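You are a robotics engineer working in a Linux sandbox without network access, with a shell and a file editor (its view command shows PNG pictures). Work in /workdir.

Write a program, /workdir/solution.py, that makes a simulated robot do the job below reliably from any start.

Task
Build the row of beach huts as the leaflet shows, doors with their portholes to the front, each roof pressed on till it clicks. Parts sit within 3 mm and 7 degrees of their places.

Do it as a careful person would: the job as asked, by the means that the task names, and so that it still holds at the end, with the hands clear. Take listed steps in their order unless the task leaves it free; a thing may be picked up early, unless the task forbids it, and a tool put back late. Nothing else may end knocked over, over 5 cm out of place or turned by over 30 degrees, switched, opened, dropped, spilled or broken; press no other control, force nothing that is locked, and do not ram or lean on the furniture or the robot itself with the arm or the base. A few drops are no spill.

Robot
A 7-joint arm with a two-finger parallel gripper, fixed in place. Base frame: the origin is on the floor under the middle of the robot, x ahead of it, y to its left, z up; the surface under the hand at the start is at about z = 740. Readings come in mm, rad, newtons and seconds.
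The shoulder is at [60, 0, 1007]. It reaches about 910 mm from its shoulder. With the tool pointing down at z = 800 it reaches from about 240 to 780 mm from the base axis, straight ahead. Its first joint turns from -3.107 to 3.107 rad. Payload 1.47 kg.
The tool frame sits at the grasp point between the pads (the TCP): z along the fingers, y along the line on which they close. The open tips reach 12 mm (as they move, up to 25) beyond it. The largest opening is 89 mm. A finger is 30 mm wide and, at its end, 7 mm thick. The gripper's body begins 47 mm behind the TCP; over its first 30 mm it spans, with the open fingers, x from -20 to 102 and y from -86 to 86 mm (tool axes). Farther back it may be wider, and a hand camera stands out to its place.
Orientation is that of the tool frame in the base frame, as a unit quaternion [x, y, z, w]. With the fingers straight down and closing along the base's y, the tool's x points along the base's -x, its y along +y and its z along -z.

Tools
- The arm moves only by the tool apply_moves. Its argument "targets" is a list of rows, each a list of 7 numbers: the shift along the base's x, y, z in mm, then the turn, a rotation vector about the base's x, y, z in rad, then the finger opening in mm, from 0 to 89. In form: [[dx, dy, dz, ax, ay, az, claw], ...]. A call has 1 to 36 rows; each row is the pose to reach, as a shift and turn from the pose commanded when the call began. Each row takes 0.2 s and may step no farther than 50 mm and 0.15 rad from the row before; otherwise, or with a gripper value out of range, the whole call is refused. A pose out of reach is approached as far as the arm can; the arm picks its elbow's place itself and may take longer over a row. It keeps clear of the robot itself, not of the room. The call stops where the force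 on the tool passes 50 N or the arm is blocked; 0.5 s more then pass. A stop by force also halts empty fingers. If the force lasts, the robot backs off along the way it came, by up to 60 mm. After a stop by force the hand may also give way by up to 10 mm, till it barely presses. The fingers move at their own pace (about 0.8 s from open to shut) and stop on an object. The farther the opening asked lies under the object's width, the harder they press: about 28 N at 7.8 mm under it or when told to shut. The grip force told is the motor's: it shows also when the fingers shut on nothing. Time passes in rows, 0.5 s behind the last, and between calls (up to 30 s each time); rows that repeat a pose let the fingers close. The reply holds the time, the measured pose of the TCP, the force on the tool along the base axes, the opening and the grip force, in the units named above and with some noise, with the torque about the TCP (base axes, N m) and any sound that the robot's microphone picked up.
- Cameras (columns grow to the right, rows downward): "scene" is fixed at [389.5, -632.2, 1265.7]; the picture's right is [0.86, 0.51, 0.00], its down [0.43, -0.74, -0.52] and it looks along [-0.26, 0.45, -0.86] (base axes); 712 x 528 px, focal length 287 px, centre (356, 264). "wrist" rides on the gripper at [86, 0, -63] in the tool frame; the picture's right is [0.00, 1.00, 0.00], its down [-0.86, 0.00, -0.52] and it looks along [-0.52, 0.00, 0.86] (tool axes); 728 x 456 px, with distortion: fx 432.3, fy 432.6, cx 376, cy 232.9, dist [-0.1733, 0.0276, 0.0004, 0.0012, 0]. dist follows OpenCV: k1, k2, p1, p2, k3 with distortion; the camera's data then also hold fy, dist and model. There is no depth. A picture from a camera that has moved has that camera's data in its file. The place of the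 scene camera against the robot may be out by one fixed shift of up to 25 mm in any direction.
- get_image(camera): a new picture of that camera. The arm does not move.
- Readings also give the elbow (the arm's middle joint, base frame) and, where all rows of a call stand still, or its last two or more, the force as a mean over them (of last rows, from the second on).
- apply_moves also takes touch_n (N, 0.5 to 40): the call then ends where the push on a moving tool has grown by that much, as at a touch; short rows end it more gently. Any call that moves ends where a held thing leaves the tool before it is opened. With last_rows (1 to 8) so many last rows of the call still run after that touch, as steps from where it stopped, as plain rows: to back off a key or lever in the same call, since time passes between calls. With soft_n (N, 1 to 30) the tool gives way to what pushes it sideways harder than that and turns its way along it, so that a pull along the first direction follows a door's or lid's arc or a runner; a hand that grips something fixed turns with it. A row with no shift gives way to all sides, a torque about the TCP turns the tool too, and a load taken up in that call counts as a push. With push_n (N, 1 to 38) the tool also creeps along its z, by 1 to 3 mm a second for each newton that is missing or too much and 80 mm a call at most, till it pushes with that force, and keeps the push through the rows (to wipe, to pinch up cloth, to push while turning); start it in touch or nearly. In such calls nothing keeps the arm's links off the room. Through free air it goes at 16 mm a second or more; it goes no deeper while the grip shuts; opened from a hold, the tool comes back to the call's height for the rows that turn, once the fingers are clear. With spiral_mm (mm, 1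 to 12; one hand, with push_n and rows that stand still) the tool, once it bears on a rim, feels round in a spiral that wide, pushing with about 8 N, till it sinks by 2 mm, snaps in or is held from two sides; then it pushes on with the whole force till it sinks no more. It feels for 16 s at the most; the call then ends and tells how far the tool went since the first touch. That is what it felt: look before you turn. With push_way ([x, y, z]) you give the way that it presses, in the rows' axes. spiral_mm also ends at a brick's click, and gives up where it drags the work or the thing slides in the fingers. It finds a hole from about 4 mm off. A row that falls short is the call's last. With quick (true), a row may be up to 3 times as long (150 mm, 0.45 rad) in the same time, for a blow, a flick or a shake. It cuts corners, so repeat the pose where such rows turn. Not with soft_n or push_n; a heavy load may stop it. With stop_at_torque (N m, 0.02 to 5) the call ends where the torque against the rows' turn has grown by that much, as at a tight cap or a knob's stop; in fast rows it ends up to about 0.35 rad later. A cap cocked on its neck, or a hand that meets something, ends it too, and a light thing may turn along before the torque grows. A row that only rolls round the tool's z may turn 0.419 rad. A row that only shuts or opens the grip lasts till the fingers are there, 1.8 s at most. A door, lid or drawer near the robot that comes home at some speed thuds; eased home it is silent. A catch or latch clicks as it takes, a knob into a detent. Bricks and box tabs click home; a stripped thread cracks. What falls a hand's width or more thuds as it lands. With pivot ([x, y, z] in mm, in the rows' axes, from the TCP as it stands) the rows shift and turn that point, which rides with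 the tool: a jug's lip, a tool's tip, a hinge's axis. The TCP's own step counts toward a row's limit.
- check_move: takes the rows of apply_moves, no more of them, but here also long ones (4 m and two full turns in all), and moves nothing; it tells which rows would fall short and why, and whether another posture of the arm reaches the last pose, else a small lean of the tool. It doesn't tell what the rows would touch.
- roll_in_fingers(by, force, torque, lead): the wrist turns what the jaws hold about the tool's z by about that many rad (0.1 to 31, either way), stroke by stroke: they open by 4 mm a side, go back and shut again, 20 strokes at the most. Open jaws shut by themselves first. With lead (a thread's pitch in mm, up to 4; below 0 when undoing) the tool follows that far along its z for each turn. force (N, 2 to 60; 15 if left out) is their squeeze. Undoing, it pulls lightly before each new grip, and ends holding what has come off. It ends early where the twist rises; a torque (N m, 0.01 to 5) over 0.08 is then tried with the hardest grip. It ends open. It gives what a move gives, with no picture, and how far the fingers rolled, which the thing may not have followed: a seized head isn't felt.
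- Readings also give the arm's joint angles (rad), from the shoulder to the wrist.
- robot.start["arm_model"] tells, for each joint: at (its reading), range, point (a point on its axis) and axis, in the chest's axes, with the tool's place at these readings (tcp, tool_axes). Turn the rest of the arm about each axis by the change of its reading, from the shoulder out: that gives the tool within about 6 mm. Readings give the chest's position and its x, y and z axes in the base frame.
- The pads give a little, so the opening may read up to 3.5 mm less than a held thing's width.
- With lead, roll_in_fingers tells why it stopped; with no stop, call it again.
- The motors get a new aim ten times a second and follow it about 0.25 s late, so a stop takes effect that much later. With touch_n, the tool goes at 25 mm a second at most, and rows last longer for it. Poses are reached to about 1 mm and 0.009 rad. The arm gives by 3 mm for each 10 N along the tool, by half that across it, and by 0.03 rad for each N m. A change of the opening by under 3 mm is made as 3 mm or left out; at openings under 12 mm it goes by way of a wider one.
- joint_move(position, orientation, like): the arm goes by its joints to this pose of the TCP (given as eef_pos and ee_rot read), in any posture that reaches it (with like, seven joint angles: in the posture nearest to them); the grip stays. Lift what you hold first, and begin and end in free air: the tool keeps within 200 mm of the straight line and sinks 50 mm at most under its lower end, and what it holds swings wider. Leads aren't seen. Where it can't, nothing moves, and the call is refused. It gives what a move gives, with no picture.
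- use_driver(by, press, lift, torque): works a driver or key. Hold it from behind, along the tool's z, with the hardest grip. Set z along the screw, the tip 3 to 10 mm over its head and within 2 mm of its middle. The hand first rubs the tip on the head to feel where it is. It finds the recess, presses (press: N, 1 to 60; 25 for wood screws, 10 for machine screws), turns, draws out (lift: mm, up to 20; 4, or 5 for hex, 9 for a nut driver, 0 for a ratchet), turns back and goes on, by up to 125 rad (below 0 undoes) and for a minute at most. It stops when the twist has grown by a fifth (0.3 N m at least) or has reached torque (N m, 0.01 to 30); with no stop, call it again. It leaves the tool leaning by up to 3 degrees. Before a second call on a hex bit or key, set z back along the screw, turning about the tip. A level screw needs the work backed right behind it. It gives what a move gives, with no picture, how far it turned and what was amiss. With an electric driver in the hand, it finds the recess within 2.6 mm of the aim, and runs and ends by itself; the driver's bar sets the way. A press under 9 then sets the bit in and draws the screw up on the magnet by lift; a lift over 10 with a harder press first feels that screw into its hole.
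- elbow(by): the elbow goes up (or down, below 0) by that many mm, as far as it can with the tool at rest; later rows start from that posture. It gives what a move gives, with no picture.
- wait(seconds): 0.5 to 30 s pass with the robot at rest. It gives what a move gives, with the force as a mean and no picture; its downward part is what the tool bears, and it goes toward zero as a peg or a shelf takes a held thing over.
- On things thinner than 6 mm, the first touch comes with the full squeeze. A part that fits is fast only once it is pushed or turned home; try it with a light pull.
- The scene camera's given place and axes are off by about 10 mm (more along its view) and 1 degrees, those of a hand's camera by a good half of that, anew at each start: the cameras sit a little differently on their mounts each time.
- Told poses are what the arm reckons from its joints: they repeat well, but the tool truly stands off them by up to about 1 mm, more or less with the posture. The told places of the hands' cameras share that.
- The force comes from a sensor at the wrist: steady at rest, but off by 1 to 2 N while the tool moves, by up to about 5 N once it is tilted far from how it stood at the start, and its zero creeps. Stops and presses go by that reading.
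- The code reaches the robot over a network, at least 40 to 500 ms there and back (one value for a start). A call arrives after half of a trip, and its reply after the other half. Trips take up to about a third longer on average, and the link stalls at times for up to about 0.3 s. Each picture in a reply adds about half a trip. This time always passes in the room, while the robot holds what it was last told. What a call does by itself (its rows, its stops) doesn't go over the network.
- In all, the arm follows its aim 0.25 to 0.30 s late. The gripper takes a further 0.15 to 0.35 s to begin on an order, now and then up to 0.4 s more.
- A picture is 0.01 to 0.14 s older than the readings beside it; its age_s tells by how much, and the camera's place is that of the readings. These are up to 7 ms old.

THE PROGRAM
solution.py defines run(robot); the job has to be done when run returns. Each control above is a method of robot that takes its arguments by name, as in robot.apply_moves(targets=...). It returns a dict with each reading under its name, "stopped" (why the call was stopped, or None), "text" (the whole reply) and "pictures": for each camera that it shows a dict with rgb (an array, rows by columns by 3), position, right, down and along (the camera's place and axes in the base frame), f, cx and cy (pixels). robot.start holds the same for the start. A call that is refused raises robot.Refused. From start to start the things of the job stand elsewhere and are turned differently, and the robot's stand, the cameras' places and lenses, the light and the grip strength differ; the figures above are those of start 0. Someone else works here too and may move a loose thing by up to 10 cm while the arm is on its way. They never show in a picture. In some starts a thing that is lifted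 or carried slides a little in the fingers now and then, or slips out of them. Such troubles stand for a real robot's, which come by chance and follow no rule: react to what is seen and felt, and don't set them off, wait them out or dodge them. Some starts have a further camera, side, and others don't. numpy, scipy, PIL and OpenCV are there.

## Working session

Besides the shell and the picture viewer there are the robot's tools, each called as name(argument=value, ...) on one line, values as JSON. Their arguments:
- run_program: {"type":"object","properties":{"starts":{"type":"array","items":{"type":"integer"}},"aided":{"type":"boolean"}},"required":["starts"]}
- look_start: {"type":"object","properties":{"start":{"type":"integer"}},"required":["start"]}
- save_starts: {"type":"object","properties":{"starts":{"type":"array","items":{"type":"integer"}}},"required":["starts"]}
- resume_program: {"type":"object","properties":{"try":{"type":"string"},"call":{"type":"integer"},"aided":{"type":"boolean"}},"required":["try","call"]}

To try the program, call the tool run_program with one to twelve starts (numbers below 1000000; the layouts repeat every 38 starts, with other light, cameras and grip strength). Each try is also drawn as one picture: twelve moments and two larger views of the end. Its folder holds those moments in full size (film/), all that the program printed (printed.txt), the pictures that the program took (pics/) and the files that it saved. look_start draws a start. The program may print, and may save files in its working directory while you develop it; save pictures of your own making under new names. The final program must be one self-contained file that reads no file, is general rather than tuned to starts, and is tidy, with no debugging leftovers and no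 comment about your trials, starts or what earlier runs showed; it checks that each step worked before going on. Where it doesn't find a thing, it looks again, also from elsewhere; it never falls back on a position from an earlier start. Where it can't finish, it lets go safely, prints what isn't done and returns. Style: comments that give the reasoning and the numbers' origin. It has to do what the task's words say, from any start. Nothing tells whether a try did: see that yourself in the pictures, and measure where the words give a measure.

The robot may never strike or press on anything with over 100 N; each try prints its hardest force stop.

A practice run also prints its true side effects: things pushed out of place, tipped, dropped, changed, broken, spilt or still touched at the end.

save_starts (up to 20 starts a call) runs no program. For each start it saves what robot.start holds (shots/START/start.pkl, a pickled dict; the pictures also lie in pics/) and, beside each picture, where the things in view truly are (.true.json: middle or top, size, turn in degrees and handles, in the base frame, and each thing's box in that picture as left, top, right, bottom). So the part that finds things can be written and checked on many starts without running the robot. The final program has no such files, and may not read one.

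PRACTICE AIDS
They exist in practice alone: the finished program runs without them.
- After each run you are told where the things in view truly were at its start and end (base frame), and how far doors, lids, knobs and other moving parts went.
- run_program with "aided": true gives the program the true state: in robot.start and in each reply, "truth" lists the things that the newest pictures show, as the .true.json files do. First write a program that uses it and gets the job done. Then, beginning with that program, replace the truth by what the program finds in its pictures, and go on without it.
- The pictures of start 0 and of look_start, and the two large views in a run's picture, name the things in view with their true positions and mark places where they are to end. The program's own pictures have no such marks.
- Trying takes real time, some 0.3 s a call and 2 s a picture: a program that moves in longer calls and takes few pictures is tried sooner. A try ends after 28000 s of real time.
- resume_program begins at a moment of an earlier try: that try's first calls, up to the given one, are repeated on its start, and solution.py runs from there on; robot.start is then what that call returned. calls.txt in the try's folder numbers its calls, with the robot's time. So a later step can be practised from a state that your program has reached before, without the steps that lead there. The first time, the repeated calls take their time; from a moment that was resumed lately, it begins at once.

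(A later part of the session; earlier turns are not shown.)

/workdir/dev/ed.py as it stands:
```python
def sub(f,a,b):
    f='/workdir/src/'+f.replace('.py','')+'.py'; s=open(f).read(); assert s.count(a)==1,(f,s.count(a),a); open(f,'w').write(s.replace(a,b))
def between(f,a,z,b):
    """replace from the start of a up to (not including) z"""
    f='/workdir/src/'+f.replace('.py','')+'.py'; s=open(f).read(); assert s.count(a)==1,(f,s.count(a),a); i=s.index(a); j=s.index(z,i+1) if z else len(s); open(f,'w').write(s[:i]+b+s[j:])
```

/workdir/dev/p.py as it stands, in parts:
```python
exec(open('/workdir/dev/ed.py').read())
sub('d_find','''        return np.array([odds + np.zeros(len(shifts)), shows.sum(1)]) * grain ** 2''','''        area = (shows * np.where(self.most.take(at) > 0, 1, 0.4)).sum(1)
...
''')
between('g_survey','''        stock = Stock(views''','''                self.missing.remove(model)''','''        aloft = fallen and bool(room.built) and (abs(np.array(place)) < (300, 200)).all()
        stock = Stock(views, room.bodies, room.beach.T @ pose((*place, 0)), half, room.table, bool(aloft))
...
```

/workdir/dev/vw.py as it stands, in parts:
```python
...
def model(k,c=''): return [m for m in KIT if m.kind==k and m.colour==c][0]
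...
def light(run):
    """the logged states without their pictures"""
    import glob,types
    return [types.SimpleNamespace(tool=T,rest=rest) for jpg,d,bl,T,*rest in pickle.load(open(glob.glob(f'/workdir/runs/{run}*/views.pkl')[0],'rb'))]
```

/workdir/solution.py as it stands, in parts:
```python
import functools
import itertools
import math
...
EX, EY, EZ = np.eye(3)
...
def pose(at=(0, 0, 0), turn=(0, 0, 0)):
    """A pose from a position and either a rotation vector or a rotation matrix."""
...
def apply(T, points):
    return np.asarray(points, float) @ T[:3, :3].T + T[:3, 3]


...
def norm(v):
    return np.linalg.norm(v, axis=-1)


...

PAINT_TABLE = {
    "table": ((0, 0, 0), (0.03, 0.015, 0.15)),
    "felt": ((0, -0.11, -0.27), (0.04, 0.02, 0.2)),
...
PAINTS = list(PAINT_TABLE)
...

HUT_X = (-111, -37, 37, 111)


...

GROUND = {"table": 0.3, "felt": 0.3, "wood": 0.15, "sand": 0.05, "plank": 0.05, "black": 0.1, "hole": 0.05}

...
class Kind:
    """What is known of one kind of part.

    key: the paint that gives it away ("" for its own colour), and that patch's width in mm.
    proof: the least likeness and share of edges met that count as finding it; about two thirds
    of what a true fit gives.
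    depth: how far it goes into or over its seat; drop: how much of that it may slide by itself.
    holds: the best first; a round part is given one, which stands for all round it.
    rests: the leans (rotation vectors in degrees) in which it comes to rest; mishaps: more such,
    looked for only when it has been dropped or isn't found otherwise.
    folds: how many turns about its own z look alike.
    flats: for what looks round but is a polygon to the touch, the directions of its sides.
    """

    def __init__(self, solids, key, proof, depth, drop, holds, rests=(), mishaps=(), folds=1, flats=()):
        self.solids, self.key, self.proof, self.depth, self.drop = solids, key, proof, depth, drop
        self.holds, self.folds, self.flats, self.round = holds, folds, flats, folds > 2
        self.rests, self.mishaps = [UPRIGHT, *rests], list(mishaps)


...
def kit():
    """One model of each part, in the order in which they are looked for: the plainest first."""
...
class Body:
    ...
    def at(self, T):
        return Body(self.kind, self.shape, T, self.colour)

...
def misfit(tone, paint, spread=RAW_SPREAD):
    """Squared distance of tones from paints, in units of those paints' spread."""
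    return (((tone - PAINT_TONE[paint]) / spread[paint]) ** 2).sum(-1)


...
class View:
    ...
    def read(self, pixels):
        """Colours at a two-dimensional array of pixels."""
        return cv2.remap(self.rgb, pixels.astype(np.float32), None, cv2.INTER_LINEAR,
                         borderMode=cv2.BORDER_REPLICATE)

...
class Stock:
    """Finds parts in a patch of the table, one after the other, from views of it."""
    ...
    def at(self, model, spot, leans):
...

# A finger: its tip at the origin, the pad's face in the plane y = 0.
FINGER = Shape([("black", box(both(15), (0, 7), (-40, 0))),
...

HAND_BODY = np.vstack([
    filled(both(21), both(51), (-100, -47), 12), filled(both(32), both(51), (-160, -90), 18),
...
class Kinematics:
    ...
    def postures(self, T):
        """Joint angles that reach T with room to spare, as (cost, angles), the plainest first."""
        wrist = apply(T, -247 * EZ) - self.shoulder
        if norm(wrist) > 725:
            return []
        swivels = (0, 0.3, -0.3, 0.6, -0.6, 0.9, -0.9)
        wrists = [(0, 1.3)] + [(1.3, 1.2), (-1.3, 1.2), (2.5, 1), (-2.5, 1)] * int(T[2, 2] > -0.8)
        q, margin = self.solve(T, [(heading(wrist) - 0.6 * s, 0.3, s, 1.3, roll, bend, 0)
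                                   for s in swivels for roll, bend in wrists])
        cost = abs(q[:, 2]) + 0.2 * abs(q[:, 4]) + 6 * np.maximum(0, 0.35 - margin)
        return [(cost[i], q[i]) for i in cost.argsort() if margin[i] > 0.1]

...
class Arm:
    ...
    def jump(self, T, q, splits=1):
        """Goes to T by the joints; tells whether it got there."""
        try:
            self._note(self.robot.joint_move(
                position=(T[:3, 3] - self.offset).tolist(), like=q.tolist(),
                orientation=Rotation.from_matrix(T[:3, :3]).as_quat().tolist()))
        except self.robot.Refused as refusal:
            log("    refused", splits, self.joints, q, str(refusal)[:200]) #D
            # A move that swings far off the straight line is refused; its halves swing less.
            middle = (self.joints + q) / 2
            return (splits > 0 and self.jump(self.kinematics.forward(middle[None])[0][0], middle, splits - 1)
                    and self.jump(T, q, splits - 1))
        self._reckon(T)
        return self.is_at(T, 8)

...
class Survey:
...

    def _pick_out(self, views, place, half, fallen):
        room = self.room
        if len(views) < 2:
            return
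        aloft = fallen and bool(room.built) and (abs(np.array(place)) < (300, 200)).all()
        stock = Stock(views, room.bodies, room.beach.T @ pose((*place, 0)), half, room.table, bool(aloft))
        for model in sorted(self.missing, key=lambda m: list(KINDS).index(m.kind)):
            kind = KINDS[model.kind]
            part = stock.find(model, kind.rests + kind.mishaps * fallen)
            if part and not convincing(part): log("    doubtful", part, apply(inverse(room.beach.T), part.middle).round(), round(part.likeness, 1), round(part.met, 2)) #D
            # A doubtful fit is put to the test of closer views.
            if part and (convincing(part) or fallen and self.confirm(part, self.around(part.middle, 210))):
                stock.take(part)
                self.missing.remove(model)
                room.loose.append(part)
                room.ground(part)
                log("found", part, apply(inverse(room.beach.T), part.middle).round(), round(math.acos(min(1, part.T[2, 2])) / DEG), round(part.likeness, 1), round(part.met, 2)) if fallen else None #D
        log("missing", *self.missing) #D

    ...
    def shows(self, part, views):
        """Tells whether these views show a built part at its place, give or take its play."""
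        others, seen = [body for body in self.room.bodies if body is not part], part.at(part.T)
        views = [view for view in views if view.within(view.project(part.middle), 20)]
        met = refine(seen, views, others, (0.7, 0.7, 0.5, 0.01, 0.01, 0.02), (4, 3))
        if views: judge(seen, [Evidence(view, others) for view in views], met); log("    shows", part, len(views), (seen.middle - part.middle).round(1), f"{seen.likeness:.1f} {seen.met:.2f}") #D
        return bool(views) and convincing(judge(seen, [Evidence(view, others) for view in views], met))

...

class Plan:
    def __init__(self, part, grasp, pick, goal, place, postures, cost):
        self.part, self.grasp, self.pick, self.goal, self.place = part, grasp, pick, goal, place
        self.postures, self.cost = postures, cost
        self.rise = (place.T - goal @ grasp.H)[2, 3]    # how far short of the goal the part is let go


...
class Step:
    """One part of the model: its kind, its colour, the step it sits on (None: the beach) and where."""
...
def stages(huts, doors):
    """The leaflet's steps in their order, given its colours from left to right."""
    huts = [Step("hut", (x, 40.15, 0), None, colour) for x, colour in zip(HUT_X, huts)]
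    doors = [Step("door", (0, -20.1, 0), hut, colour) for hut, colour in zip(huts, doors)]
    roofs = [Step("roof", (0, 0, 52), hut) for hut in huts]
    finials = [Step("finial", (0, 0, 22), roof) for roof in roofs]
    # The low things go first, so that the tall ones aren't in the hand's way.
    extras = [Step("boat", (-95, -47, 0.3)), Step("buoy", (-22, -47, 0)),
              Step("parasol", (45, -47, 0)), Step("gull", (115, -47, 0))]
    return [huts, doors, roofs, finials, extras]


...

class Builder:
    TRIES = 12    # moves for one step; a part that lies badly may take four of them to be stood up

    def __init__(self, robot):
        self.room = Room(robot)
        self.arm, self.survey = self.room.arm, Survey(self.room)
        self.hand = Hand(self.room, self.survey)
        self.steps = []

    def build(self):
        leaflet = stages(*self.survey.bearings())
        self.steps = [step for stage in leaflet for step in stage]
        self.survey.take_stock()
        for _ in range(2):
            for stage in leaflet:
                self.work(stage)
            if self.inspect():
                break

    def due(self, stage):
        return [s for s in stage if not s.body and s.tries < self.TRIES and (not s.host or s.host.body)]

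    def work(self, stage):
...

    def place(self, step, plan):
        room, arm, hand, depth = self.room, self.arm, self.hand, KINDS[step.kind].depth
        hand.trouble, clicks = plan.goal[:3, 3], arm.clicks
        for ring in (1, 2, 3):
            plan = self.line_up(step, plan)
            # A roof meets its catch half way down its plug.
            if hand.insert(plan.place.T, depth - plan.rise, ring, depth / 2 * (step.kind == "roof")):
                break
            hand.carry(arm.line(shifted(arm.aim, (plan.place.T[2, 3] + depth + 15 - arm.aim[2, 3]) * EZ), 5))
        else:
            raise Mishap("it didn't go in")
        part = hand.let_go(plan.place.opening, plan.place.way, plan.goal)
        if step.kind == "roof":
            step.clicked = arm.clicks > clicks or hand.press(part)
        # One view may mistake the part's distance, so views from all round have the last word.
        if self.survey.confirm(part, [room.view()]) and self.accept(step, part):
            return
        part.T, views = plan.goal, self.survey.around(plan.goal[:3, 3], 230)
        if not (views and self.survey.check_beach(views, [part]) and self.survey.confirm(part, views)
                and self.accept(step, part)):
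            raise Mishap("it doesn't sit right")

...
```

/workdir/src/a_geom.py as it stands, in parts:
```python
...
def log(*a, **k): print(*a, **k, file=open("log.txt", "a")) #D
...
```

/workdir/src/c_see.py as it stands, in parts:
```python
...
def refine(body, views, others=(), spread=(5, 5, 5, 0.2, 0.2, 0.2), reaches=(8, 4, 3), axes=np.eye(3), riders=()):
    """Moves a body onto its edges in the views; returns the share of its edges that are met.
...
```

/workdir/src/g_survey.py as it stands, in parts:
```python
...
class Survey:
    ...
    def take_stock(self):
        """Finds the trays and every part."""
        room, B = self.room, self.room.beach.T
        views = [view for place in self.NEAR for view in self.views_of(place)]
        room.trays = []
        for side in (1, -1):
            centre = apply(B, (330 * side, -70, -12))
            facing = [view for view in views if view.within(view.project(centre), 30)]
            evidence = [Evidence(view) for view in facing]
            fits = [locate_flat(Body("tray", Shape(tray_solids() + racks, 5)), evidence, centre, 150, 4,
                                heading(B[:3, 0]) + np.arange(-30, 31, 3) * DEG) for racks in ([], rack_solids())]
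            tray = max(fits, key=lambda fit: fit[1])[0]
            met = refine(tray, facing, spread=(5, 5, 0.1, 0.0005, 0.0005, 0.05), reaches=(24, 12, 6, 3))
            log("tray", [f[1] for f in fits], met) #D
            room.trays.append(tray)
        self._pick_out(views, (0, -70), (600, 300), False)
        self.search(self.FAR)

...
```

```bash
cd /workdir; cat src/c_see.py src/d_find.py; cat dev/mk.sh
```

```text
# ----------------------------------------------------------------------------------------
# Pictures, and fitting models to them
# ----------------------------------------------------------------------------------------


class Body:
    """A thing in the room: its kind, model and pose."""

    def __init__(self, kind, shape, T=np.eye(4), colour=""):
        self.kind, self.shape, self.T, self.colour = kind, shape, T, colour

    def __str__(self):
        return f"{self.colour} {self.kind}".strip()

    def at(self, T):
        return Body(self.kind, self.shape, T, self.colour)

    @property
    def middle(self):
        return apply(self.T, self.shape.middle)

    def distance(self, points):
        return self.shape.distance(apply(inverse(self.T), points))

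    def cast(self, eye, rays):
        """Depth along each ray (inf for a miss) and the paint there (-1 for a miss)."""
        depth, paint = np.full(len(rays), np.inf), np.full(len(rays), -1)
        to = self.middle - eye
        near = (rays @ to) ** 2 > to @ to - self.shape.radius ** 2
        if near.any():
            d, face = self.shape.cast(apply(inverse(self.T), eye), rays[near] @ self.T[:3, :3])
            depth[near], paint[near] = d, np.where(face < 0, -1, self.shape.paint[face])
        return depth, paint


def cast(bodies, eye, rays):
    depth, paint = np.full(len(rays), np.inf), np.full(len(rays), -1)
    for body in bodies:
        d, p = body.cast(eye, rays)
        paint, depth = np.where(d < depth, p, paint), np.minimum(d, depth)
    return depth, paint


def tones(rgb):
    """Colours as (warmth, greenness, lightness) in logarithms, so that light only shifts them."""
    mix = np.array([[1, -0.5, 1 / 3], [0, 1, 1 / 3], [-1, -0.5, 1 / 3]], np.float32)
    return np.log(rgb + np.float32(4)) @ mix


def table_tone(picture):
    """The tone of the green table top, the picture's white balance; None if little shows."""
    t = tones(cv2.blur(picture["rgb"], (5, 5))[::4, ::4].astype(np.float32)).reshape(-1, 3)
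    top = (abs(t[:, 0] - 0.05) < 0.25) & (abs(t[:, 1] - 0.13) < 0.07) & (t[:, 2] > 3.7)
    return np.median(t[top], 0) if top.mean() > 0.05 else None


def misfit(tone, paint, spread=RAW_SPREAD):
    """Squared distance of tones from paints, in units of those paints' spread."""
    return (((tone - PAINT_TONE[paint]) / spread[paint]) ** 2).sum(-1)


def camera_pose(picture):
    axes = np.array([picture["right"], picture["down"], picture["along"]]).T
    return pose(picture["position"], Rotation.from_matrix(axes).as_matrix())


class View:
    """One picture, with where its camera stood."""

    def __init__(self, picture, balance, mount=np.eye(4)):
        self.told = camera_pose(picture)
        self.cam = self.told @ mount
        self.focal = np.array([picture["f"], picture.get("fy", picture["f"])])
        self.centre = np.array([picture["cx"], picture["cy"]])
        self.dist = np.array(picture.get("dist", np.zeros(5)), float)
        self.rgb = cv2.GaussianBlur(picture["rgb"].astype(np.float32), (0, 0), 0.7)
        self.size = np.array(self.rgb.shape[1::-1])
        self.balance = np.array(balance, np.float32)
        self.lens = (*self.focal, *self.centre, *self.dist, *self.size)
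        self.blinds = []    # the fingers and what they hold, which hide part of the picture

    @property
    def eye(self):
        return self.cam[:3, 3]

    def project(self, points):
        c = (points - self.eye) @ self.cam[:3, :3]
        xy = np.clip(c[..., :2] / np.maximum(c[..., 2:], 1e-3), -3, 3)
        return self._distort(xy) * self.focal + self.centre

    def _distort(self, xy):
        k1, k2, p1, p2, k3 = self.dist
        x, y = xy[..., 0], xy[..., 1]
        r = x * x + y * y
        skew = np.stack([2 * p1 * x * y + p2 * (r + 2 * x * x),
                         p1 * (r + 2 * y * y) + 2 * p2 * x * y], -1)
        return xy * (1 + r * (k1 + r * (k2 + r * k3)))[..., None] + skew

    def rays(self, pixels):
        aim = (np.asarray(pixels, float) - self.centre) / self.focal
        xy = aim.copy()
        for _ in range(12):
            xy += aim - self._distort(xy)
        return unit(np.concatenate([xy, np.ones_like(xy[..., :1])], -1) @ self.cam[:3, :3].T)

    def within(self, pixels, margin=0):
        return ((pixels >= margin) & (pixels <= self.size - 1 - margin)).all(-1)

    def read(self, pixels):
        """Colours at a two-dimensional array of pixels."""
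        return cv2.remap(self.rgb, pixels.astype(np.float32), None, cv2.INTER_LINEAR,
                         borderMode=cv2.BORDER_REPLICATE)

    def tone(self, rgb):
        return tones(rgb) - self.balance


class Outline:
    """The edges of a body that a view should show, and the picture's edges near each."""

    def __init__(self, view, body, others, reach):
        point, along, paints = self._expected(view, body, others)
        pixel = view.project(point)
        keep = view.within(pixel, 4)
        self.point, along, self.paints, self.pixel = (
            a[keep] for a in (point, along, paints, pixel))
        self.count = len(self.point)
        if not self.count:
            self.slope, self.offset, self.strength = np.zeros((0, 3)), *np.zeros((2, 0, 2 * reach + 1))
            return
        # moves[:, i] is how the pixel moves for 1 mm along axis i.
        moves = (view.project(self.point[:, None] + 0.1 * np.eye(3)) - self.pixel[:, None]) * 10
        across = np.cross(self.point - view.eye, along)
        tangent = unit(np.einsum("ni,nij->nj", along, moves))
        normal = tangent[:, ::-1] * (1, -1)
        normal *= np.sign(np.einsum("ni,nij,nj->n", across, moves, normal))[:, None]
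        self.normal = normal
        self.slope = np.einsum("nij,nj->ni", moves, normal)
        self._find_edges(view, normal, tangent, reach)

    @staticmethod
    def _expected(view, body, others):
        shape, eye = body.shape, apply(inverse(body.T), view.eye)
        point, along, n1, n2 = shape.edges.transpose(1, 0, 2)
        front1, front2 = (((point - eye) * n).sum(1) < 0 for n in (n1, n2))
        keep = (front1 != front2) | (front1 & ((n1 * n2).sum(1) < 0.85))
        point, along = point[keep], along[keep]
        # A ray past either side of an edge tells whether it shows, and what lies beside it.
        across, far = 0.1 * unit(np.cross(point - eye, along)), norm(point - eye)
        (da, fa), (db, fb) = (shape.cast(eye, unit(point + s * across - eye)) for s in (-1, 1))
        paints = np.stack([np.where(f < 0, -1, shape.paint[f]) for f in (fa, fb)], 1)
        shows = (np.maximum(da, db) > far - 0.6) & (np.minimum(da, db) > far - 3)
        shows &= np.minimum(da, db) < far + 3
        real = (paints[:, 0] != paints[:, 1]) | (np.maximum(da, db) > far + 3)
        real |= (shape.planes[fa, :3] * shape.planes[fb, :3]).sum(1) < 0.85
        keep = shows & real
        point, along = apply(body.T, point[keep]), along[keep] @ body.T[:3, :3].T
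        hidden = cast(list(others) + view.blinds, view.eye, unit(point - view.eye))[0]
        clear = hidden > far[keep] - 1
        return point[clear], along[clear], paints[keep][clear]

    def _find_edges(self, view, normal, tangent, reach):
        steps = np.arange(-reach - 3, reach + 4)[None, :, None]
        line = self.pixel[:, None] + steps * normal[:, None]
        rgb = sum(view.read(line + k * tangent[:, None]) for k in (-1.2, 0, 1.2)) / 3
        change = norm(rgb[:, 2:] - rgb[:, :-2])
        before, here, after = change[:, 1:-3], change[:, 2:-2], change[:, 3:-1]
        peak = (here >= before) & (here > after)
        bend = np.minimum(before - 2 * here + after, -1e-6)
        self.offset = steps[:, 3:-3, 0] + np.clip(0.5 * (before - after) / bend, -0.5, 0.5)
        contrast = here / (rgb[:, 3:-3].mean(2) + 25)
        strength = peak * contrast ** 2 / (contrast ** 2 + 0.1 ** 2)
        # An edge counts for more where the colours beside it are the expected ones.
        tone = view.tone(rgb)
        for side, beside in enumerate((tone[:, :-6], tone[:, 6:])):
            own, other = self.paints[:, side, None], self.paints[:, 1 - side, None]
            like = 1 / (1 + (misfit(beside, np.where(own < 0, other, own)) / 12) ** 2)
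            strength *= np.where(own < 0, 1 - 0.5 * like, 0.15 + 0.85 * like)
        self.strength = strength

    def motion(self, about):
        """Pixels that each edge moves for a shift (mm) and for a turn (rad) about a point."""
        return np.hstack([self.slope, np.cross(self.point - about, self.slope)])


def align(outlines, motion, stiffness, lag, reach):
    """The step in the unknowns that lays the outlines on the pictures' edges.

    motion tells how each edge moves with the unknowns; stiffness and lag draw them towards
    their expected values. Each round pairs edges anew, within a narrower window.
    """
    offset = np.vstack([o.offset for o in outlines])
    strength = np.vstack([o.strength for o in outlines])
    step, rows = np.zeros(len(lag)), np.arange(len(offset))
    for window in np.geomspace(reach / 2, max(0.7, reach / 6), 6):
        like = strength * np.exp(-0.5 * ((offset - (motion @ step)[:, None]) / window) ** 2)
        best = like.argmax(1)
        weight = like[rows, best] / max(1.0, window)
        firmness = motion.T @ (motion * weight[:, None]) + stiffness
        step = np.linalg.solve(firmness, motion.T @ (weight * offset[rows, best]) + stiffness @ lag)
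    return step, like[rows, best]


def nudge(step, about):
    """The move that a step (a shift, and a turn about a point) stands for."""
    return turned(pose(step[:3]), step[3:], about + step[:3])


def refine(body, views, others=(), spread=(5, 5, 5, 0.2, 0.2, 0.2), reaches=(8, 4, 3), axes=np.eye(3), riders=()):
    """Moves a body onto its edges in the views; returns the share of its edges that are met.

    spread is how far (mm, rad; along and about the axes) the pose may be from the given one.
    riders move with the body, and their edges count with its own.
    """
    first, frame, group = body.at(body.T), np.kron(np.eye(2), axes), [body, *riders]
    stiffness = frame @ np.diag(np.array(spread, float) ** -2) @ frame.T
    body.edges = np.zeros((1, 6)), np.zeros(1)
    for reach in reaches:
        outlines = [Outline(view, member, [b for b in (*others, *group) if b is not member], reach)
                    for view in views for member in group
                    if member is body or view.within(view.project(member.middle), -60)]
        if sum(o.count for o in outlines) < 10:
            return 0.0
        lag = np.r_[first.middle - body.middle, turn_between(body.T, first.T)]
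        motion = np.vstack([o.motion(body.middle) for o in outlines])
        step, met = align(outlines, motion, stiffness, lag, reach)
        body.edges, move = (motion @ frame, met), nudge(step, body.middle)
        for member in group:
            member.T = move @ member.T
    return met.mean()

# ----------------------------------------------------------------------------------------
# Finding things by their colours
# ----------------------------------------------------------------------------------------


class Evidence:
    """Per pixel of a view, at half size: the log odds of a paint against what is known to be there."""

    lenses = {}    # every pixel's ray in the camera's frame, worked out once for each lens

    def __init__(self, view, known=()):
        self.view, self.tone = view, view.tone(view.rgb[::2, ::2])
        shape = self.tone.shape[:2]
        if view.lens not in self.lenses:
            pixels = 2 * np.indices(shape)[::-1].reshape(2, -1).T
            self.lenses[view.lens] = (view.rays(pixels) @ view.cam[:3, :3]).astype(np.float32)
        self.rays = self.lenses[view.lens] @ view.cam[:3, :3].T.astype(np.float32)
        self.depth, self.paint = np.full(shape, np.inf, np.float32), np.full(shape, PAINTS.index("table"))
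        self.explain(*view.blinds)
        self.clear = cv2.erode(np.isinf(self.depth).astype(np.uint8), np.ones((5, 5)),
                               borderValue=0, borderType=cv2.BORDER_CONSTANT)
        self.explain(*known)
        self.informed, self.densities = bool(known), {}
        if known:
            self._even_light()
        self.anything = sum(self._density(PAINTS.index(p)) * share for p, share in GROUND.items())
        self.most = np.full(shape, 3, np.float32)    # each pixel's greatest say

    def _even_light(self):
        """Takes out glare and broad shadows, as they show on the bare table and felt nearby."""
        stray = self.tone - PAINT_TONE[self.paint]
        bare = np.isin(self.paint, (PAINTS.index("table"), PAINTS.index("felt")))
        bare &= (abs(stray[..., :2]) < (0.2, 0.045)).all(2)
        weight = bare.astype(np.float32)
        for _ in range(3):
            sums = cv2.blur(cv2.blur(np.dstack([stray * weight[..., None], weight]), (55, 55)), (55, 55))
            light = sums[..., :3] / (sums[..., 3:] + 0.01)
            # Small shadows and grey parts are darker than the bare ground, white parts much lighter.
            weight = bare * np.exp(-((stray - light)[..., 2] / 0.3 - 0.5) ** 2)
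        self.tone = self.tone - light

    def _density(self, paint):
        # Heavy tails and a floor, since glare and coloured shadows stray far.
        if paint not in self.densities:
            spread = EVEN_SPREAD if self.informed else RAW_SPREAD
            self.densities[paint] = (1 + misfit(self.tone, paint, spread) / 8) ** -5.5 / spread[paint].prod() + 0.3
        return self.densities[paint]

    def explain(self, *bodies):
        """Takes these bodies into what is known."""
        depth, paint = (a.reshape(self.depth.shape) for a in cast(bodies, self.view.eye, self.rays))
        self.paint, self.depth = np.where(depth < self.depth, paint, self.paint), np.minimum(depth, self.depth)
        self.odds, self.ground = {}, None

    def of(self, paint):
        if self.ground is None:
            self.ground = self.anything
            if self.informed:
                # A known paint may show a pixel beside its place.
                known = [cv2.dilate((self.paint == p).astype(np.uint8), np.ones((3, 3))) * self._density(p)
                         for p in np.unique(self.paint)]
                self.ground = 0.3 * self.anything + np.max(known, 0)
        if paint not in self.odds:
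            self.odds[paint] = np.clip(np.log(self._density(paint) / self.ground), -3, self.most) * self.clear
        return self.odds[paint]

    def pixels(self, points):
        return (self.view.project(points) / 2).astype(np.float32)

    def score(self, body, shifts, grain):
        """For each shift of the body: the log odds summed over the mm2 that it shows, and that area."""
        view = self.view
        corners = view.project(apply(body.T, body.shape.all))
        gap = grain * view.focal[0] / norm(body.middle - view.eye)
        low, high = np.maximum(corners.min(0), -50), np.minimum(corners.max(0), view.size + 50)
        if (high - low).min() < gap:
            return np.zeros((2, len(shifts)))
        pixels = np.mgrid[low[0]:high[0]:gap, low[1]:high[1]:gap].reshape(2, -1).T + gap / 2
        depth, paint = body.cast(view.eye, view.rays(pixels))
        pixels, depth, paint = (a[paint >= 0] for a in (pixels, depth, paint))
        # A small shift only slides the body's picture along.
        slide = view.project(body.middle + shifts) - view.project(body.middle)
        at = [np.clip((pixels[:, i] + slide[:, i, None]) / 2 + 0.5, 0, view.size[i] // 2 - 1).astype(int)
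              for i in (1, 0)]
        at = at[0] * self.depth.shape[1] + at[1]
        further = shifts @ unit(body.middle - view.eye)
        shows = (self.depth.take(at) > depth + further[:, None] - 6) & (self.clear.take(at) > 0)
        odds = sum((self.of(p).take(at[:, paint == p]) * shows[:, paint == p]).sum(1) for p in np.unique(paint))
        area = (shows * np.where(self.most.take(at) > 0, 1, 0.4)).sum(1)
        return np.array([odds + np.zeros(len(shifts)), area]) * grain ** 2


def seen_from_above(evidence, paint, pixels):
    """The log odds of a paint on a grid of points, summed over the views, and how many show each."""
    return (sum(cv2.remap(e.of(paint), p, None, cv2.INTER_LINEAR) for e, p in zip(evidence, pixels)),
            sum(cv2.remap(e.clear, p, None, cv2.INTER_NEAREST) for e, p in zip(evidence, pixels)))


def grid(half, cell):
    xs, ys = (np.arange(-round(h / cell), round(h / cell) + 1) * float(cell) for h in half)
    return box(xs, ys, [0]).reshape(len(xs), -1, 3)


def locate_flat(model, evidence, centre, reach, cell, yaws):
    """Where a flat thing lies on the table, roughly: its plan is slid over the views' colours."""
    shape, rim = model.shape, 30    # mm of green table all round tell it from the wooden floor
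    ground, spots = grid((reach, reach), cell) + centre, grid((shape.radius + rim,) * 2, cell)
    _, face = shape.cast(1e4 * EZ, unit(spots.reshape(-1, 3) - 1e4 * EZ))
    plan = np.where(face < 0, -1, shape.paint[face]).reshape(spots.shape[:2])
    near = cv2.dilate((plan >= 0).astype(np.uint8), np.ones((2 * round(rim / cell) + 1,) * 2)) > 0
    plan[near & (plan < 0)] = PAINTS.index("table")
    odds, pixels = {}, [e.pixels(ground) for e in evidence]
    for paint in np.unique(plan[plan >= 0]):
        total, count = seen_from_above(evidence, paint, pixels)
        odds[paint] = total / np.maximum(count, 1)
    best = (-np.inf, None)
    for yaw in yaws:
        spin = cv2.getRotationMatrix2D(((len(plan) - 1) / 2,) * 2, yaw / DEG, 1)
        score = sum(cv2.filter2D(o, -1, cv2.warpAffine((plan == p).astype(np.float32), spin, plan.shape),
                                 borderType=cv2.BORDER_CONSTANT) for p, o in odds.items())
        if score.max() > best[0]:
            best = score.max(), pose(ground.reshape(-1, 3)[score.argmax()], yaw * EZ)
    return model.at(best[1]), best[0] / (plan >= 0).sum()


def judge(body, evidence, met):
    """Notes on a body how well it explains the views; its merit weighs colours and edges together."""
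    odds, area = sum(e.score(body, np.zeros((1, 3)), body.shape.radius / 16)[:, 0] for e in evidence)
    body.likeness, body.met = odds / max(area, 1), met
    body.merit = max(odds + 0.5 * area, 0) * met / len(evidence)
    return body


def convincing(body, leeway=0.0):
    likeness, met = KINDS[body.kind].proof
    return body.likeness > likeness - 3 * leeway and body.met > met * (1 - leeway)


def buried(body, others):
    """Whether more of a body lies within other things than a peg in its hole would."""
    skin = apply(body.T, body.shape.skin[::5])
    return np.any([other.distance(skin) < -1 for other in others], 0).mean() > 0.35


def settle(body, evidence, others, slack=5):
    """Fits a body at rest to the views; it is let lean only where that fits clearly better."""
    views, level_body = [e.view for e in evidence], body.at(body.T)
    sink = 3 if len(views) > 1 else 0.2    # one view hardly tells the distance
    met = refine(level_body, views, others, (slack, slack, sink, 0.002, 0.002, 0.3), (8, 5, 3))
    leaning = body.at(level_body.T)
    lean_met = refine(leaning, views, others, (3, 3, sink, 0.3, 0.3, 0.2), (8, 5, 3, 3))
    if lean_met > 1.08 * met and (leaning.T[:3, :3] @ level_body.T[2, :3])[2] < math.cos(2.5 * DEG):
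        level_body, met = leaning, lean_met
    fits = [judge(level_body, evidence, met)]
    if body.kind == "door":    # its outline is the same either way round; only the porthole's colours tell
        fits.append(judge(body.at(level_body.T @ pose(turn=math.pi * EZ)), evidence, met))
    return max(fits, key=lambda fit: fit.likeness)


def sweep(model, turns, near, evidence, floors, span):
    """For each turn of a model, the place near a point where its colours fit best; the best first."""
    shape, steps = model.shape, np.linspace(-span, span, 11)
    shifts, tried = box(steps, steps, np.array(floors) - floors[0]), []
    for R in turns:
        at = np.r_[near[:2] - (R @ shape.middle)[:2], floors[0] - (shape.all @ R[2]).min()]
        body = model.at(pose(at, R))
        score = sum(e.score(body, shifts, shape.radius / 11)[0] for e in evidence)
        tried.append((score.max(), body.at(shifted(body.T, shifts[score.argmax()]))))
    return [body for _, body in sorted(tried, key=lambda t: -t[0])]


def locate_sheet(evidence, near, yaw):
    """The easel's pose. Walls are white too, so the green table before the sheet is matched with it."""
    model = Body("leaflet", Shape(sheet_solids() + [("table", box(both(260), (-50, 0), (0, 0.05)))], 20), near)
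    for span, fan in ((150, 30), (50, 12), (20, 5)):
        turns = [pose(turn=(yaw + a * DEG) * EZ)[:3, :3] for a in np.linspace(-fan, fan, 7)]
        model = sweep(model, turns, model.middle, evidence, [near[2, 3]], span)[0]
        yaw = heading(model.T[:3, 0])
    return model.T


def rest_turns(kind, leans):
    """A part's rotations in each of these leans, at every 15 degrees about the vertical."""
    turns = []
    for lean in leans:
        folds = KINDS[kind].folds if lean == UPRIGHT else 1
        yaws = np.linspace(0, 360 / folds, 24 // folds, endpoint=False)
        turns += [(pose(turn=yaw * DEG * EZ) @ pose(turn=np.array(lean) * DEG))[:3, :3] for yaw in yaws]
    return turns


class Stock:
    """Finds parts in a patch of the table, one after the other, from views of it."""

    CELL = 3

    def __init__(self, views, known, patch, half, table, aloft=False):
        """aloft: parts are looked for on top of the huts as well."""
        self.known, self.table, self.barren = list(known), table, []
        self.heights = table + np.array([8, 17, 26, 37, 50] + [65, 80, 95] * aloft)
        self.evidence = [Evidence(view, known) for view in views]
        self.ground = apply(patch, grid(half, self.CELL)) * (1, 1, 0)
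        self.layers = [[e.pixels(self.ground + z * EZ) for e in self.evidence] for z in self.heights]
        self.top = self._table_top()
        for e in self.evidence:
            # Beyond the table's edge any colour may show, so it proves nothing there.
            floor = e.view.eye + e.rays * (table - e.view.eye[2]) / np.minimum(e.rays[:, 2:], -0.01)
            cells = (apply(inverse(patch), floor)[:, 1::-1] + half[::-1]) / self.CELL
            inside = cv2.remap(self.top, cells.reshape(*e.depth.shape, 2).astype(np.float32), None,
                               cv2.INTER_NEAREST)
            e.most, e.odds = np.where(inside, np.float32(3), np.float32(0)), {}

    def _table_top(self):
        """The cells within the outline of the green top and the things on it."""
        pixels = [e.pixels(self.ground + self.table * EZ) for e in self.evidence]
        green = [((misfit(e.tone, PAINTS.index("table")) < 12) & (e.clear > 0)).astype(np.float32) for e in self.evidence]
        votes = sum(cv2.remap(g, p, None, cv2.INTER_NEAREST) for g, p in zip(green, pixels))
        shown = seen_from_above(self.evidence, 0, pixels)[1]
        top = cv2.erode((votes > 0.5 * shown).astype(np.uint8), np.ones((5, 5)))
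        for body in self.known:
            top |= body.distance(self.ground.reshape(-1, 3) + (self.table + 4) * EZ).reshape(top.shape) < -3
        if top.any():
            cv2.fillConvexPoly(top, cv2.convexHull(cv2.findNonZero(top)), 1)
        return top

    def spots(self, paint, width, count):
        """The places where most views agree on a patch of that paint."""
        votes = []
        for pixels in self.layers:
            total, shown = seen_from_above(self.evidence, PAINTS.index(paint), pixels)
            votes.append(cv2.GaussianBlur(np.maximum(total, 0) / np.maximum(shown, 3), (0, 0), width / 3 / self.CELL))
        heights = np.maximum(self.heights[np.argmax(votes, 0)], self.table + 25)
        votes, spots = np.max(votes, 0) * cv2.dilate(self.top, np.ones((9, 9))), []
        for _ in range(count):
            if votes.max() < 0.08:
                break
            spots.append(self.ground.reshape(-1, 3)[votes.argmax()] + heights.flat[votes.argmax()] * EZ)
            votes[norm((self.ground - spots[-1])[..., :2]) < 10 + 0.7 * width] = 0
        return spots

    def facing(self, point, count=4):
        """The views that show a point best."""
        def badness(e):
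            pixel = e.pixels(point)
            if not e.view.within(2 * pixel, 12) or not e.clear[int(pixel[1]), int(pixel[0])]:
                return np.inf
            far = norm(point - e.view.eye)
            return far + 150 * (e.depth[int(pixel[1]), int(pixel[0])] < far - 10)
        return [e for e in sorted(self.evidence, key=badness)[:count] if badness(e) < np.inf]

    def at(self, model, spot, leans):
        evidence = self.facing(spot)
        if len(evidence) < 2:
            return None
        others = [b for b in self.known if norm(b.middle - spot) < 120 + b.shape.radius]
        # What a part may lie on: the table, a tray, the beach or a rack; a hut, or between two roofs.
        floors = self.table + np.array([0, 9, 20] + [64, 72, 80] * int(spot[2] > self.table + 55))
        turns, fits = rest_turns(model.kind, leans), []
        # The patch of paint needn't be the part's middle, so a second sweep is made round the first fit.
        for _ in range(2):
            tries = sweep(model, turns, spot, evidence, floors, 6 + 0.3 * model.shape.radius)
            upright = [b for b in tries if b.T[2, 2] > 0.99][:1]
            tries = list(itertools.islice((b for b in tries if not buried(b, others)), 4))
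            tries += [b for b in upright if b not in tries]
            fits += [b for b in (settle(body, evidence, others) for body in tries) if not buried(b, others)]
            best = max(fits, key=lambda b: b.merit, default=None)
            if best is None or best.met < 0.15:
                break
            spot = best.middle
        return best

    def find(self, model, leans):
        """The part, posed, at the first likely spot where it fits; else the best doubtful fit, or None."""
        (paint, width), doubtful = KINDS[model.kind].key, []
        for spot in self.spots(paint or model.colour, width, 8):
            if any(shape is model.shape and norm(spot - other) < 5 for shape, other in self.barren):
                continue
            body = self.at(model, spot, leans)
            if body and convincing(body):
                return body
            if body and convincing(body, 0.25):
                doubtful.append(body)
            self.barren.append((model.shape, spot))
        return max(doubtful, key=lambda body: body.merit, default=None)

    def take(self, body):
        self.known.append(body)
        for e in self.evidence:
            e.explain(body)


#!/bin/bash
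# usage: mk.sh [final | extra file appended]
cd /workdir
if [ "$1" = final ]; then cat src/[a-z]_*.py | grep -v '#D$' > solution.py; else cat src/[a-z]_*.py $1 > solution.py; fi
python3 -m py_compile solution.py && wc -l solution.py
```

```bash
cd /workdir; cat > /tmp/e2.py <<'EOF'
exec(open('/workdir/dev/ed.py').read())
sub('a_geom', 'import functools\n', '''"""Builds the row of beach huts that the leaflet shows.

Everything is measured with the wrist camera: solid models of the kit are laid over its pictures,
first by their colours and then by their edges. The program finds the beach, sets the camera true
on it, reads the colours off the leaflet and takes stock of the parts. Each part is then taken with
a grasp that suits both where it lies and its seat, sighted together with that seat, lowered by
touch, and looked at before the next is begun. After a slip or a miss it looks again and plans anew.
"""

import functools
''')
sub('b_kit', 'PAINT_TABLE = {\n', '''# ----------------------------------------------------------------------------------------
# The kit. Sizes (mm) and colours are measured off close-ups of the things themselves. A part's
# origin is where it bears on its seat; the beach's is the middle of its top, y towards the huts.
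# ----------------------------------------------------------------------------------------

# Each paint's tone against the green table top (see tones), and its spread in even light.
PAINT_TABLE = {
''')
sub('b_kit', 'HUT_X = (-111, -37, 37, 111)\n', 'HUT_X = (-111, -37, 37, 111)    # the four plinths along the beach\n')
sub('b_kit', 'GROUND = {', '# The share of each paint in a picture of the bare work place.\nGROUND = {')
sub('b_kit', '''    rests: the leans (rotation vectors in degrees) in which it comes to rest; mishaps: more such,
    looked for only when it has been dropped or isn't found otherwise.
''', '''    rests: the leans (rotation vectors in degrees) in which it lies on a face of its hull; mishaps:
    more such, looked for only when it has been dropped or isn't found otherwise.
''')
sub('e_arm', 'except self.robot.Refused as refusal:', 'except self.robot.Refused:')
sub('e_arm', ', q, str(refusal)[:200]) #D', ', q) #D')
sub('e_arm', "# A finger: its tip at the origin, the pad's face in the plane y = 0.", "# A finger, 30 by 7 mm at its end: its tip at the origin, the pad's face in the plane y = 0.")
sub('e_arm', 'HAND_BODY = np.vstack([', "# The gripper's body, the camera and the wrist, after the robot's description and its pictures.\nHAND_BODY = np.vstack([")
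sub('e_arm', '''        wrist = apply(T, -247 * EZ) - self.shoulder
        if norm(wrist) > 725:
''', '''        wrist = apply(T, -247 * EZ) - self.shoulder
        if norm(wrist) > 725:    # the last joints sit 247 mm behind the TCP, and the arm reaches no farther
''')
sub('g_survey', '''        aloft = fallen and bool(room.built) and (abs(np.array(place)) < (300, 200)).all()
        stock = Stock(views, room.bodies, room.beach.T @ pose((*place, 0)), half, room.table, bool(aloft))
''', '''        aloft = bool(fallen and room.built and (abs(np.array(place)) < (300, 200)).all())
        stock = Stock(views, room.bodies, room.beach.T @ pose((*place, 0)), half, room.table, aloft)
''')
sub('g_survey', '''    def _pick_out(self, views, place, half, fallen):
''', '''    def _pick_out(self, views, place, half, fallen):
        """Finds missing parts within half (mm) of a place; fallen ones may lie anyhow, also on the model."""
''')
sub('d_find', '''        green = [((misfit(e.tone, PAINTS.index("table")) < 12) & (e.clear > 0)).astype(np.float32) for e in self.evidence]
''', '''        green = [np.float32(misfit(e.tone, PAINTS.index("table")) < 12) * e.clear for e in self.evidence]
''')
sub('d_find', '''    def at(self, model, spot, leans):
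''', '''    def at(self, model, spot, leans):
        """The best fit of a model near a spot, or None."""
''')
sub('h_plan', '''class Plan:
''', '''class Plan:
    """One move of a part: the grasp, the berths at either end, and the arm's postures for them."""

''')
sub('h_plan', '''    huts = [Step("hut",''', '''    # The seats follow from the models: the plinths, a hut's door slot, its top, a roof's ridge, the sockets.
    huts = [Step("hut",''')
sub('j_job', '''class Builder:
''', '''class Builder:
    """Works through the leaflet's steps."""

''')
sub('j_job', '''    def build(self):
''', '''    def build(self):
        """Builds the model, and goes over it once more if the inspection finds fault."""
''')
sub('j_job', '''    def due(self, stage):
''', '''    def due(self, stage):
        """The steps of a stage that are still open and have something to sit on."""
''')
sub('j_job', '''    def place(self, step, plan):
''', '''    def place(self, step, plan):
        """Puts the held part in its seat and sees that it sits right."""
''')
EOF
python3 /tmp/e2.py
cat > dev/mk.sh <<'EOF'
#!/bin/bash
# usage: mk.sh [final]
cd /workdir
python3 - "$1" <<'PY'
import glob,re,sys
s="\n\n\n".join(open(f).read().strip("\n") for f in sorted(glob.glob("src/[a-z]_*.py")))+"\n"
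if sys.argv[1]=="final":
    s="".join(l for l in s.splitlines(True) if not l.rstrip().endswith("#D"))
s=re.sub(r"\n{4,}","\n\n\n",s)
open("solution.py","w").write(s)
PY
python3 -m py_compile solution.py && wc -l solution.py
EOF
sh dev/mk.sh final; awk 'length>120{print FILENAME": "FNR": "length}' solution.py; grep -n "log(\|CALLS\|LOG\|#D" solution.py; python3 - <<'EOF'
import ast,re,collections
src=open('/workdir/solution.py').read(); t=ast.parse(src)
words=collections.Counter(re.findall(r'\w+',src))
for n in ast.walk(t):
    if isinstance(n,(ast.FunctionDef,ast.ClassDef)) and words[n.name]<2: print('unused def',n.name)
    if isinstance(n,ast.FunctionDef):
        st={x.id for x in ast.walk(n) if isinstance(x,ast.Name) and isinstance(x.ctx,ast.Store)}|{a.arg for a in n.args.args}
        ld={x.id for x in ast.walk(n) if isinstance(x,ast.Name) and isinstance(x.ctx,ast.Load)}
        if st-ld-{'_','self'}: print(n.name,'unused',st-ld-{'_','self'})
sa={x.attr for x in ast.walk(t) if isinstance(x,ast.Attribute) and isinstance(x.ctx,ast.Store)}; la={x.attr for x in ast.walk(t) if isinstance(x,ast.Attribute) and isinstance(x.ctx,ast.Load)}
print('attrs never read',sa-la)
print([x.id for n in t.body if isinstance(n,ast.Assign) for x in ast.walk(n.targets[0]) if isinstance(x,ast.Name) and words[x.id]<2])
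EOF
sh dev/mk.sh
```

```text
2343 solution.py
439:    return np.log(rgb + np.float32(4)) @ mix
688:            self.odds[paint] = np.clip(np.log(self._density(paint) / self.ground), -3, self.most) * self.clear
unused def run
take_stock unused {'met'}
attrs never read {'normal'}
[]
2380 solution.py
```

```bash
cd /workdir; cat > /tmp/e3.py <<'EOF'
exec(open('/workdir/dev/ed.py').read())
sub('g_survey', "            met = refine(tray, facing,", "            refine(tray, facing,")
sub('g_survey', 'log("tray", [f[1] for f in fits], met) #D', 'log("tray", [f[1] for f in fits]) #D')
sub('c_see', "        self.normal = normal\n", "")
EOF
python3 /tmp/e3.py; grep -n "\.normal" dev/*.py | head -3; sh dev/mk.sh
```

```text
dev/t.py:11:        room.move_beach(turned(shifted(T0,d*level(rng.uniform(0,7))),rng.normal()*d*.001*EZ,T0[:3,3]))
2379 solution.py
```

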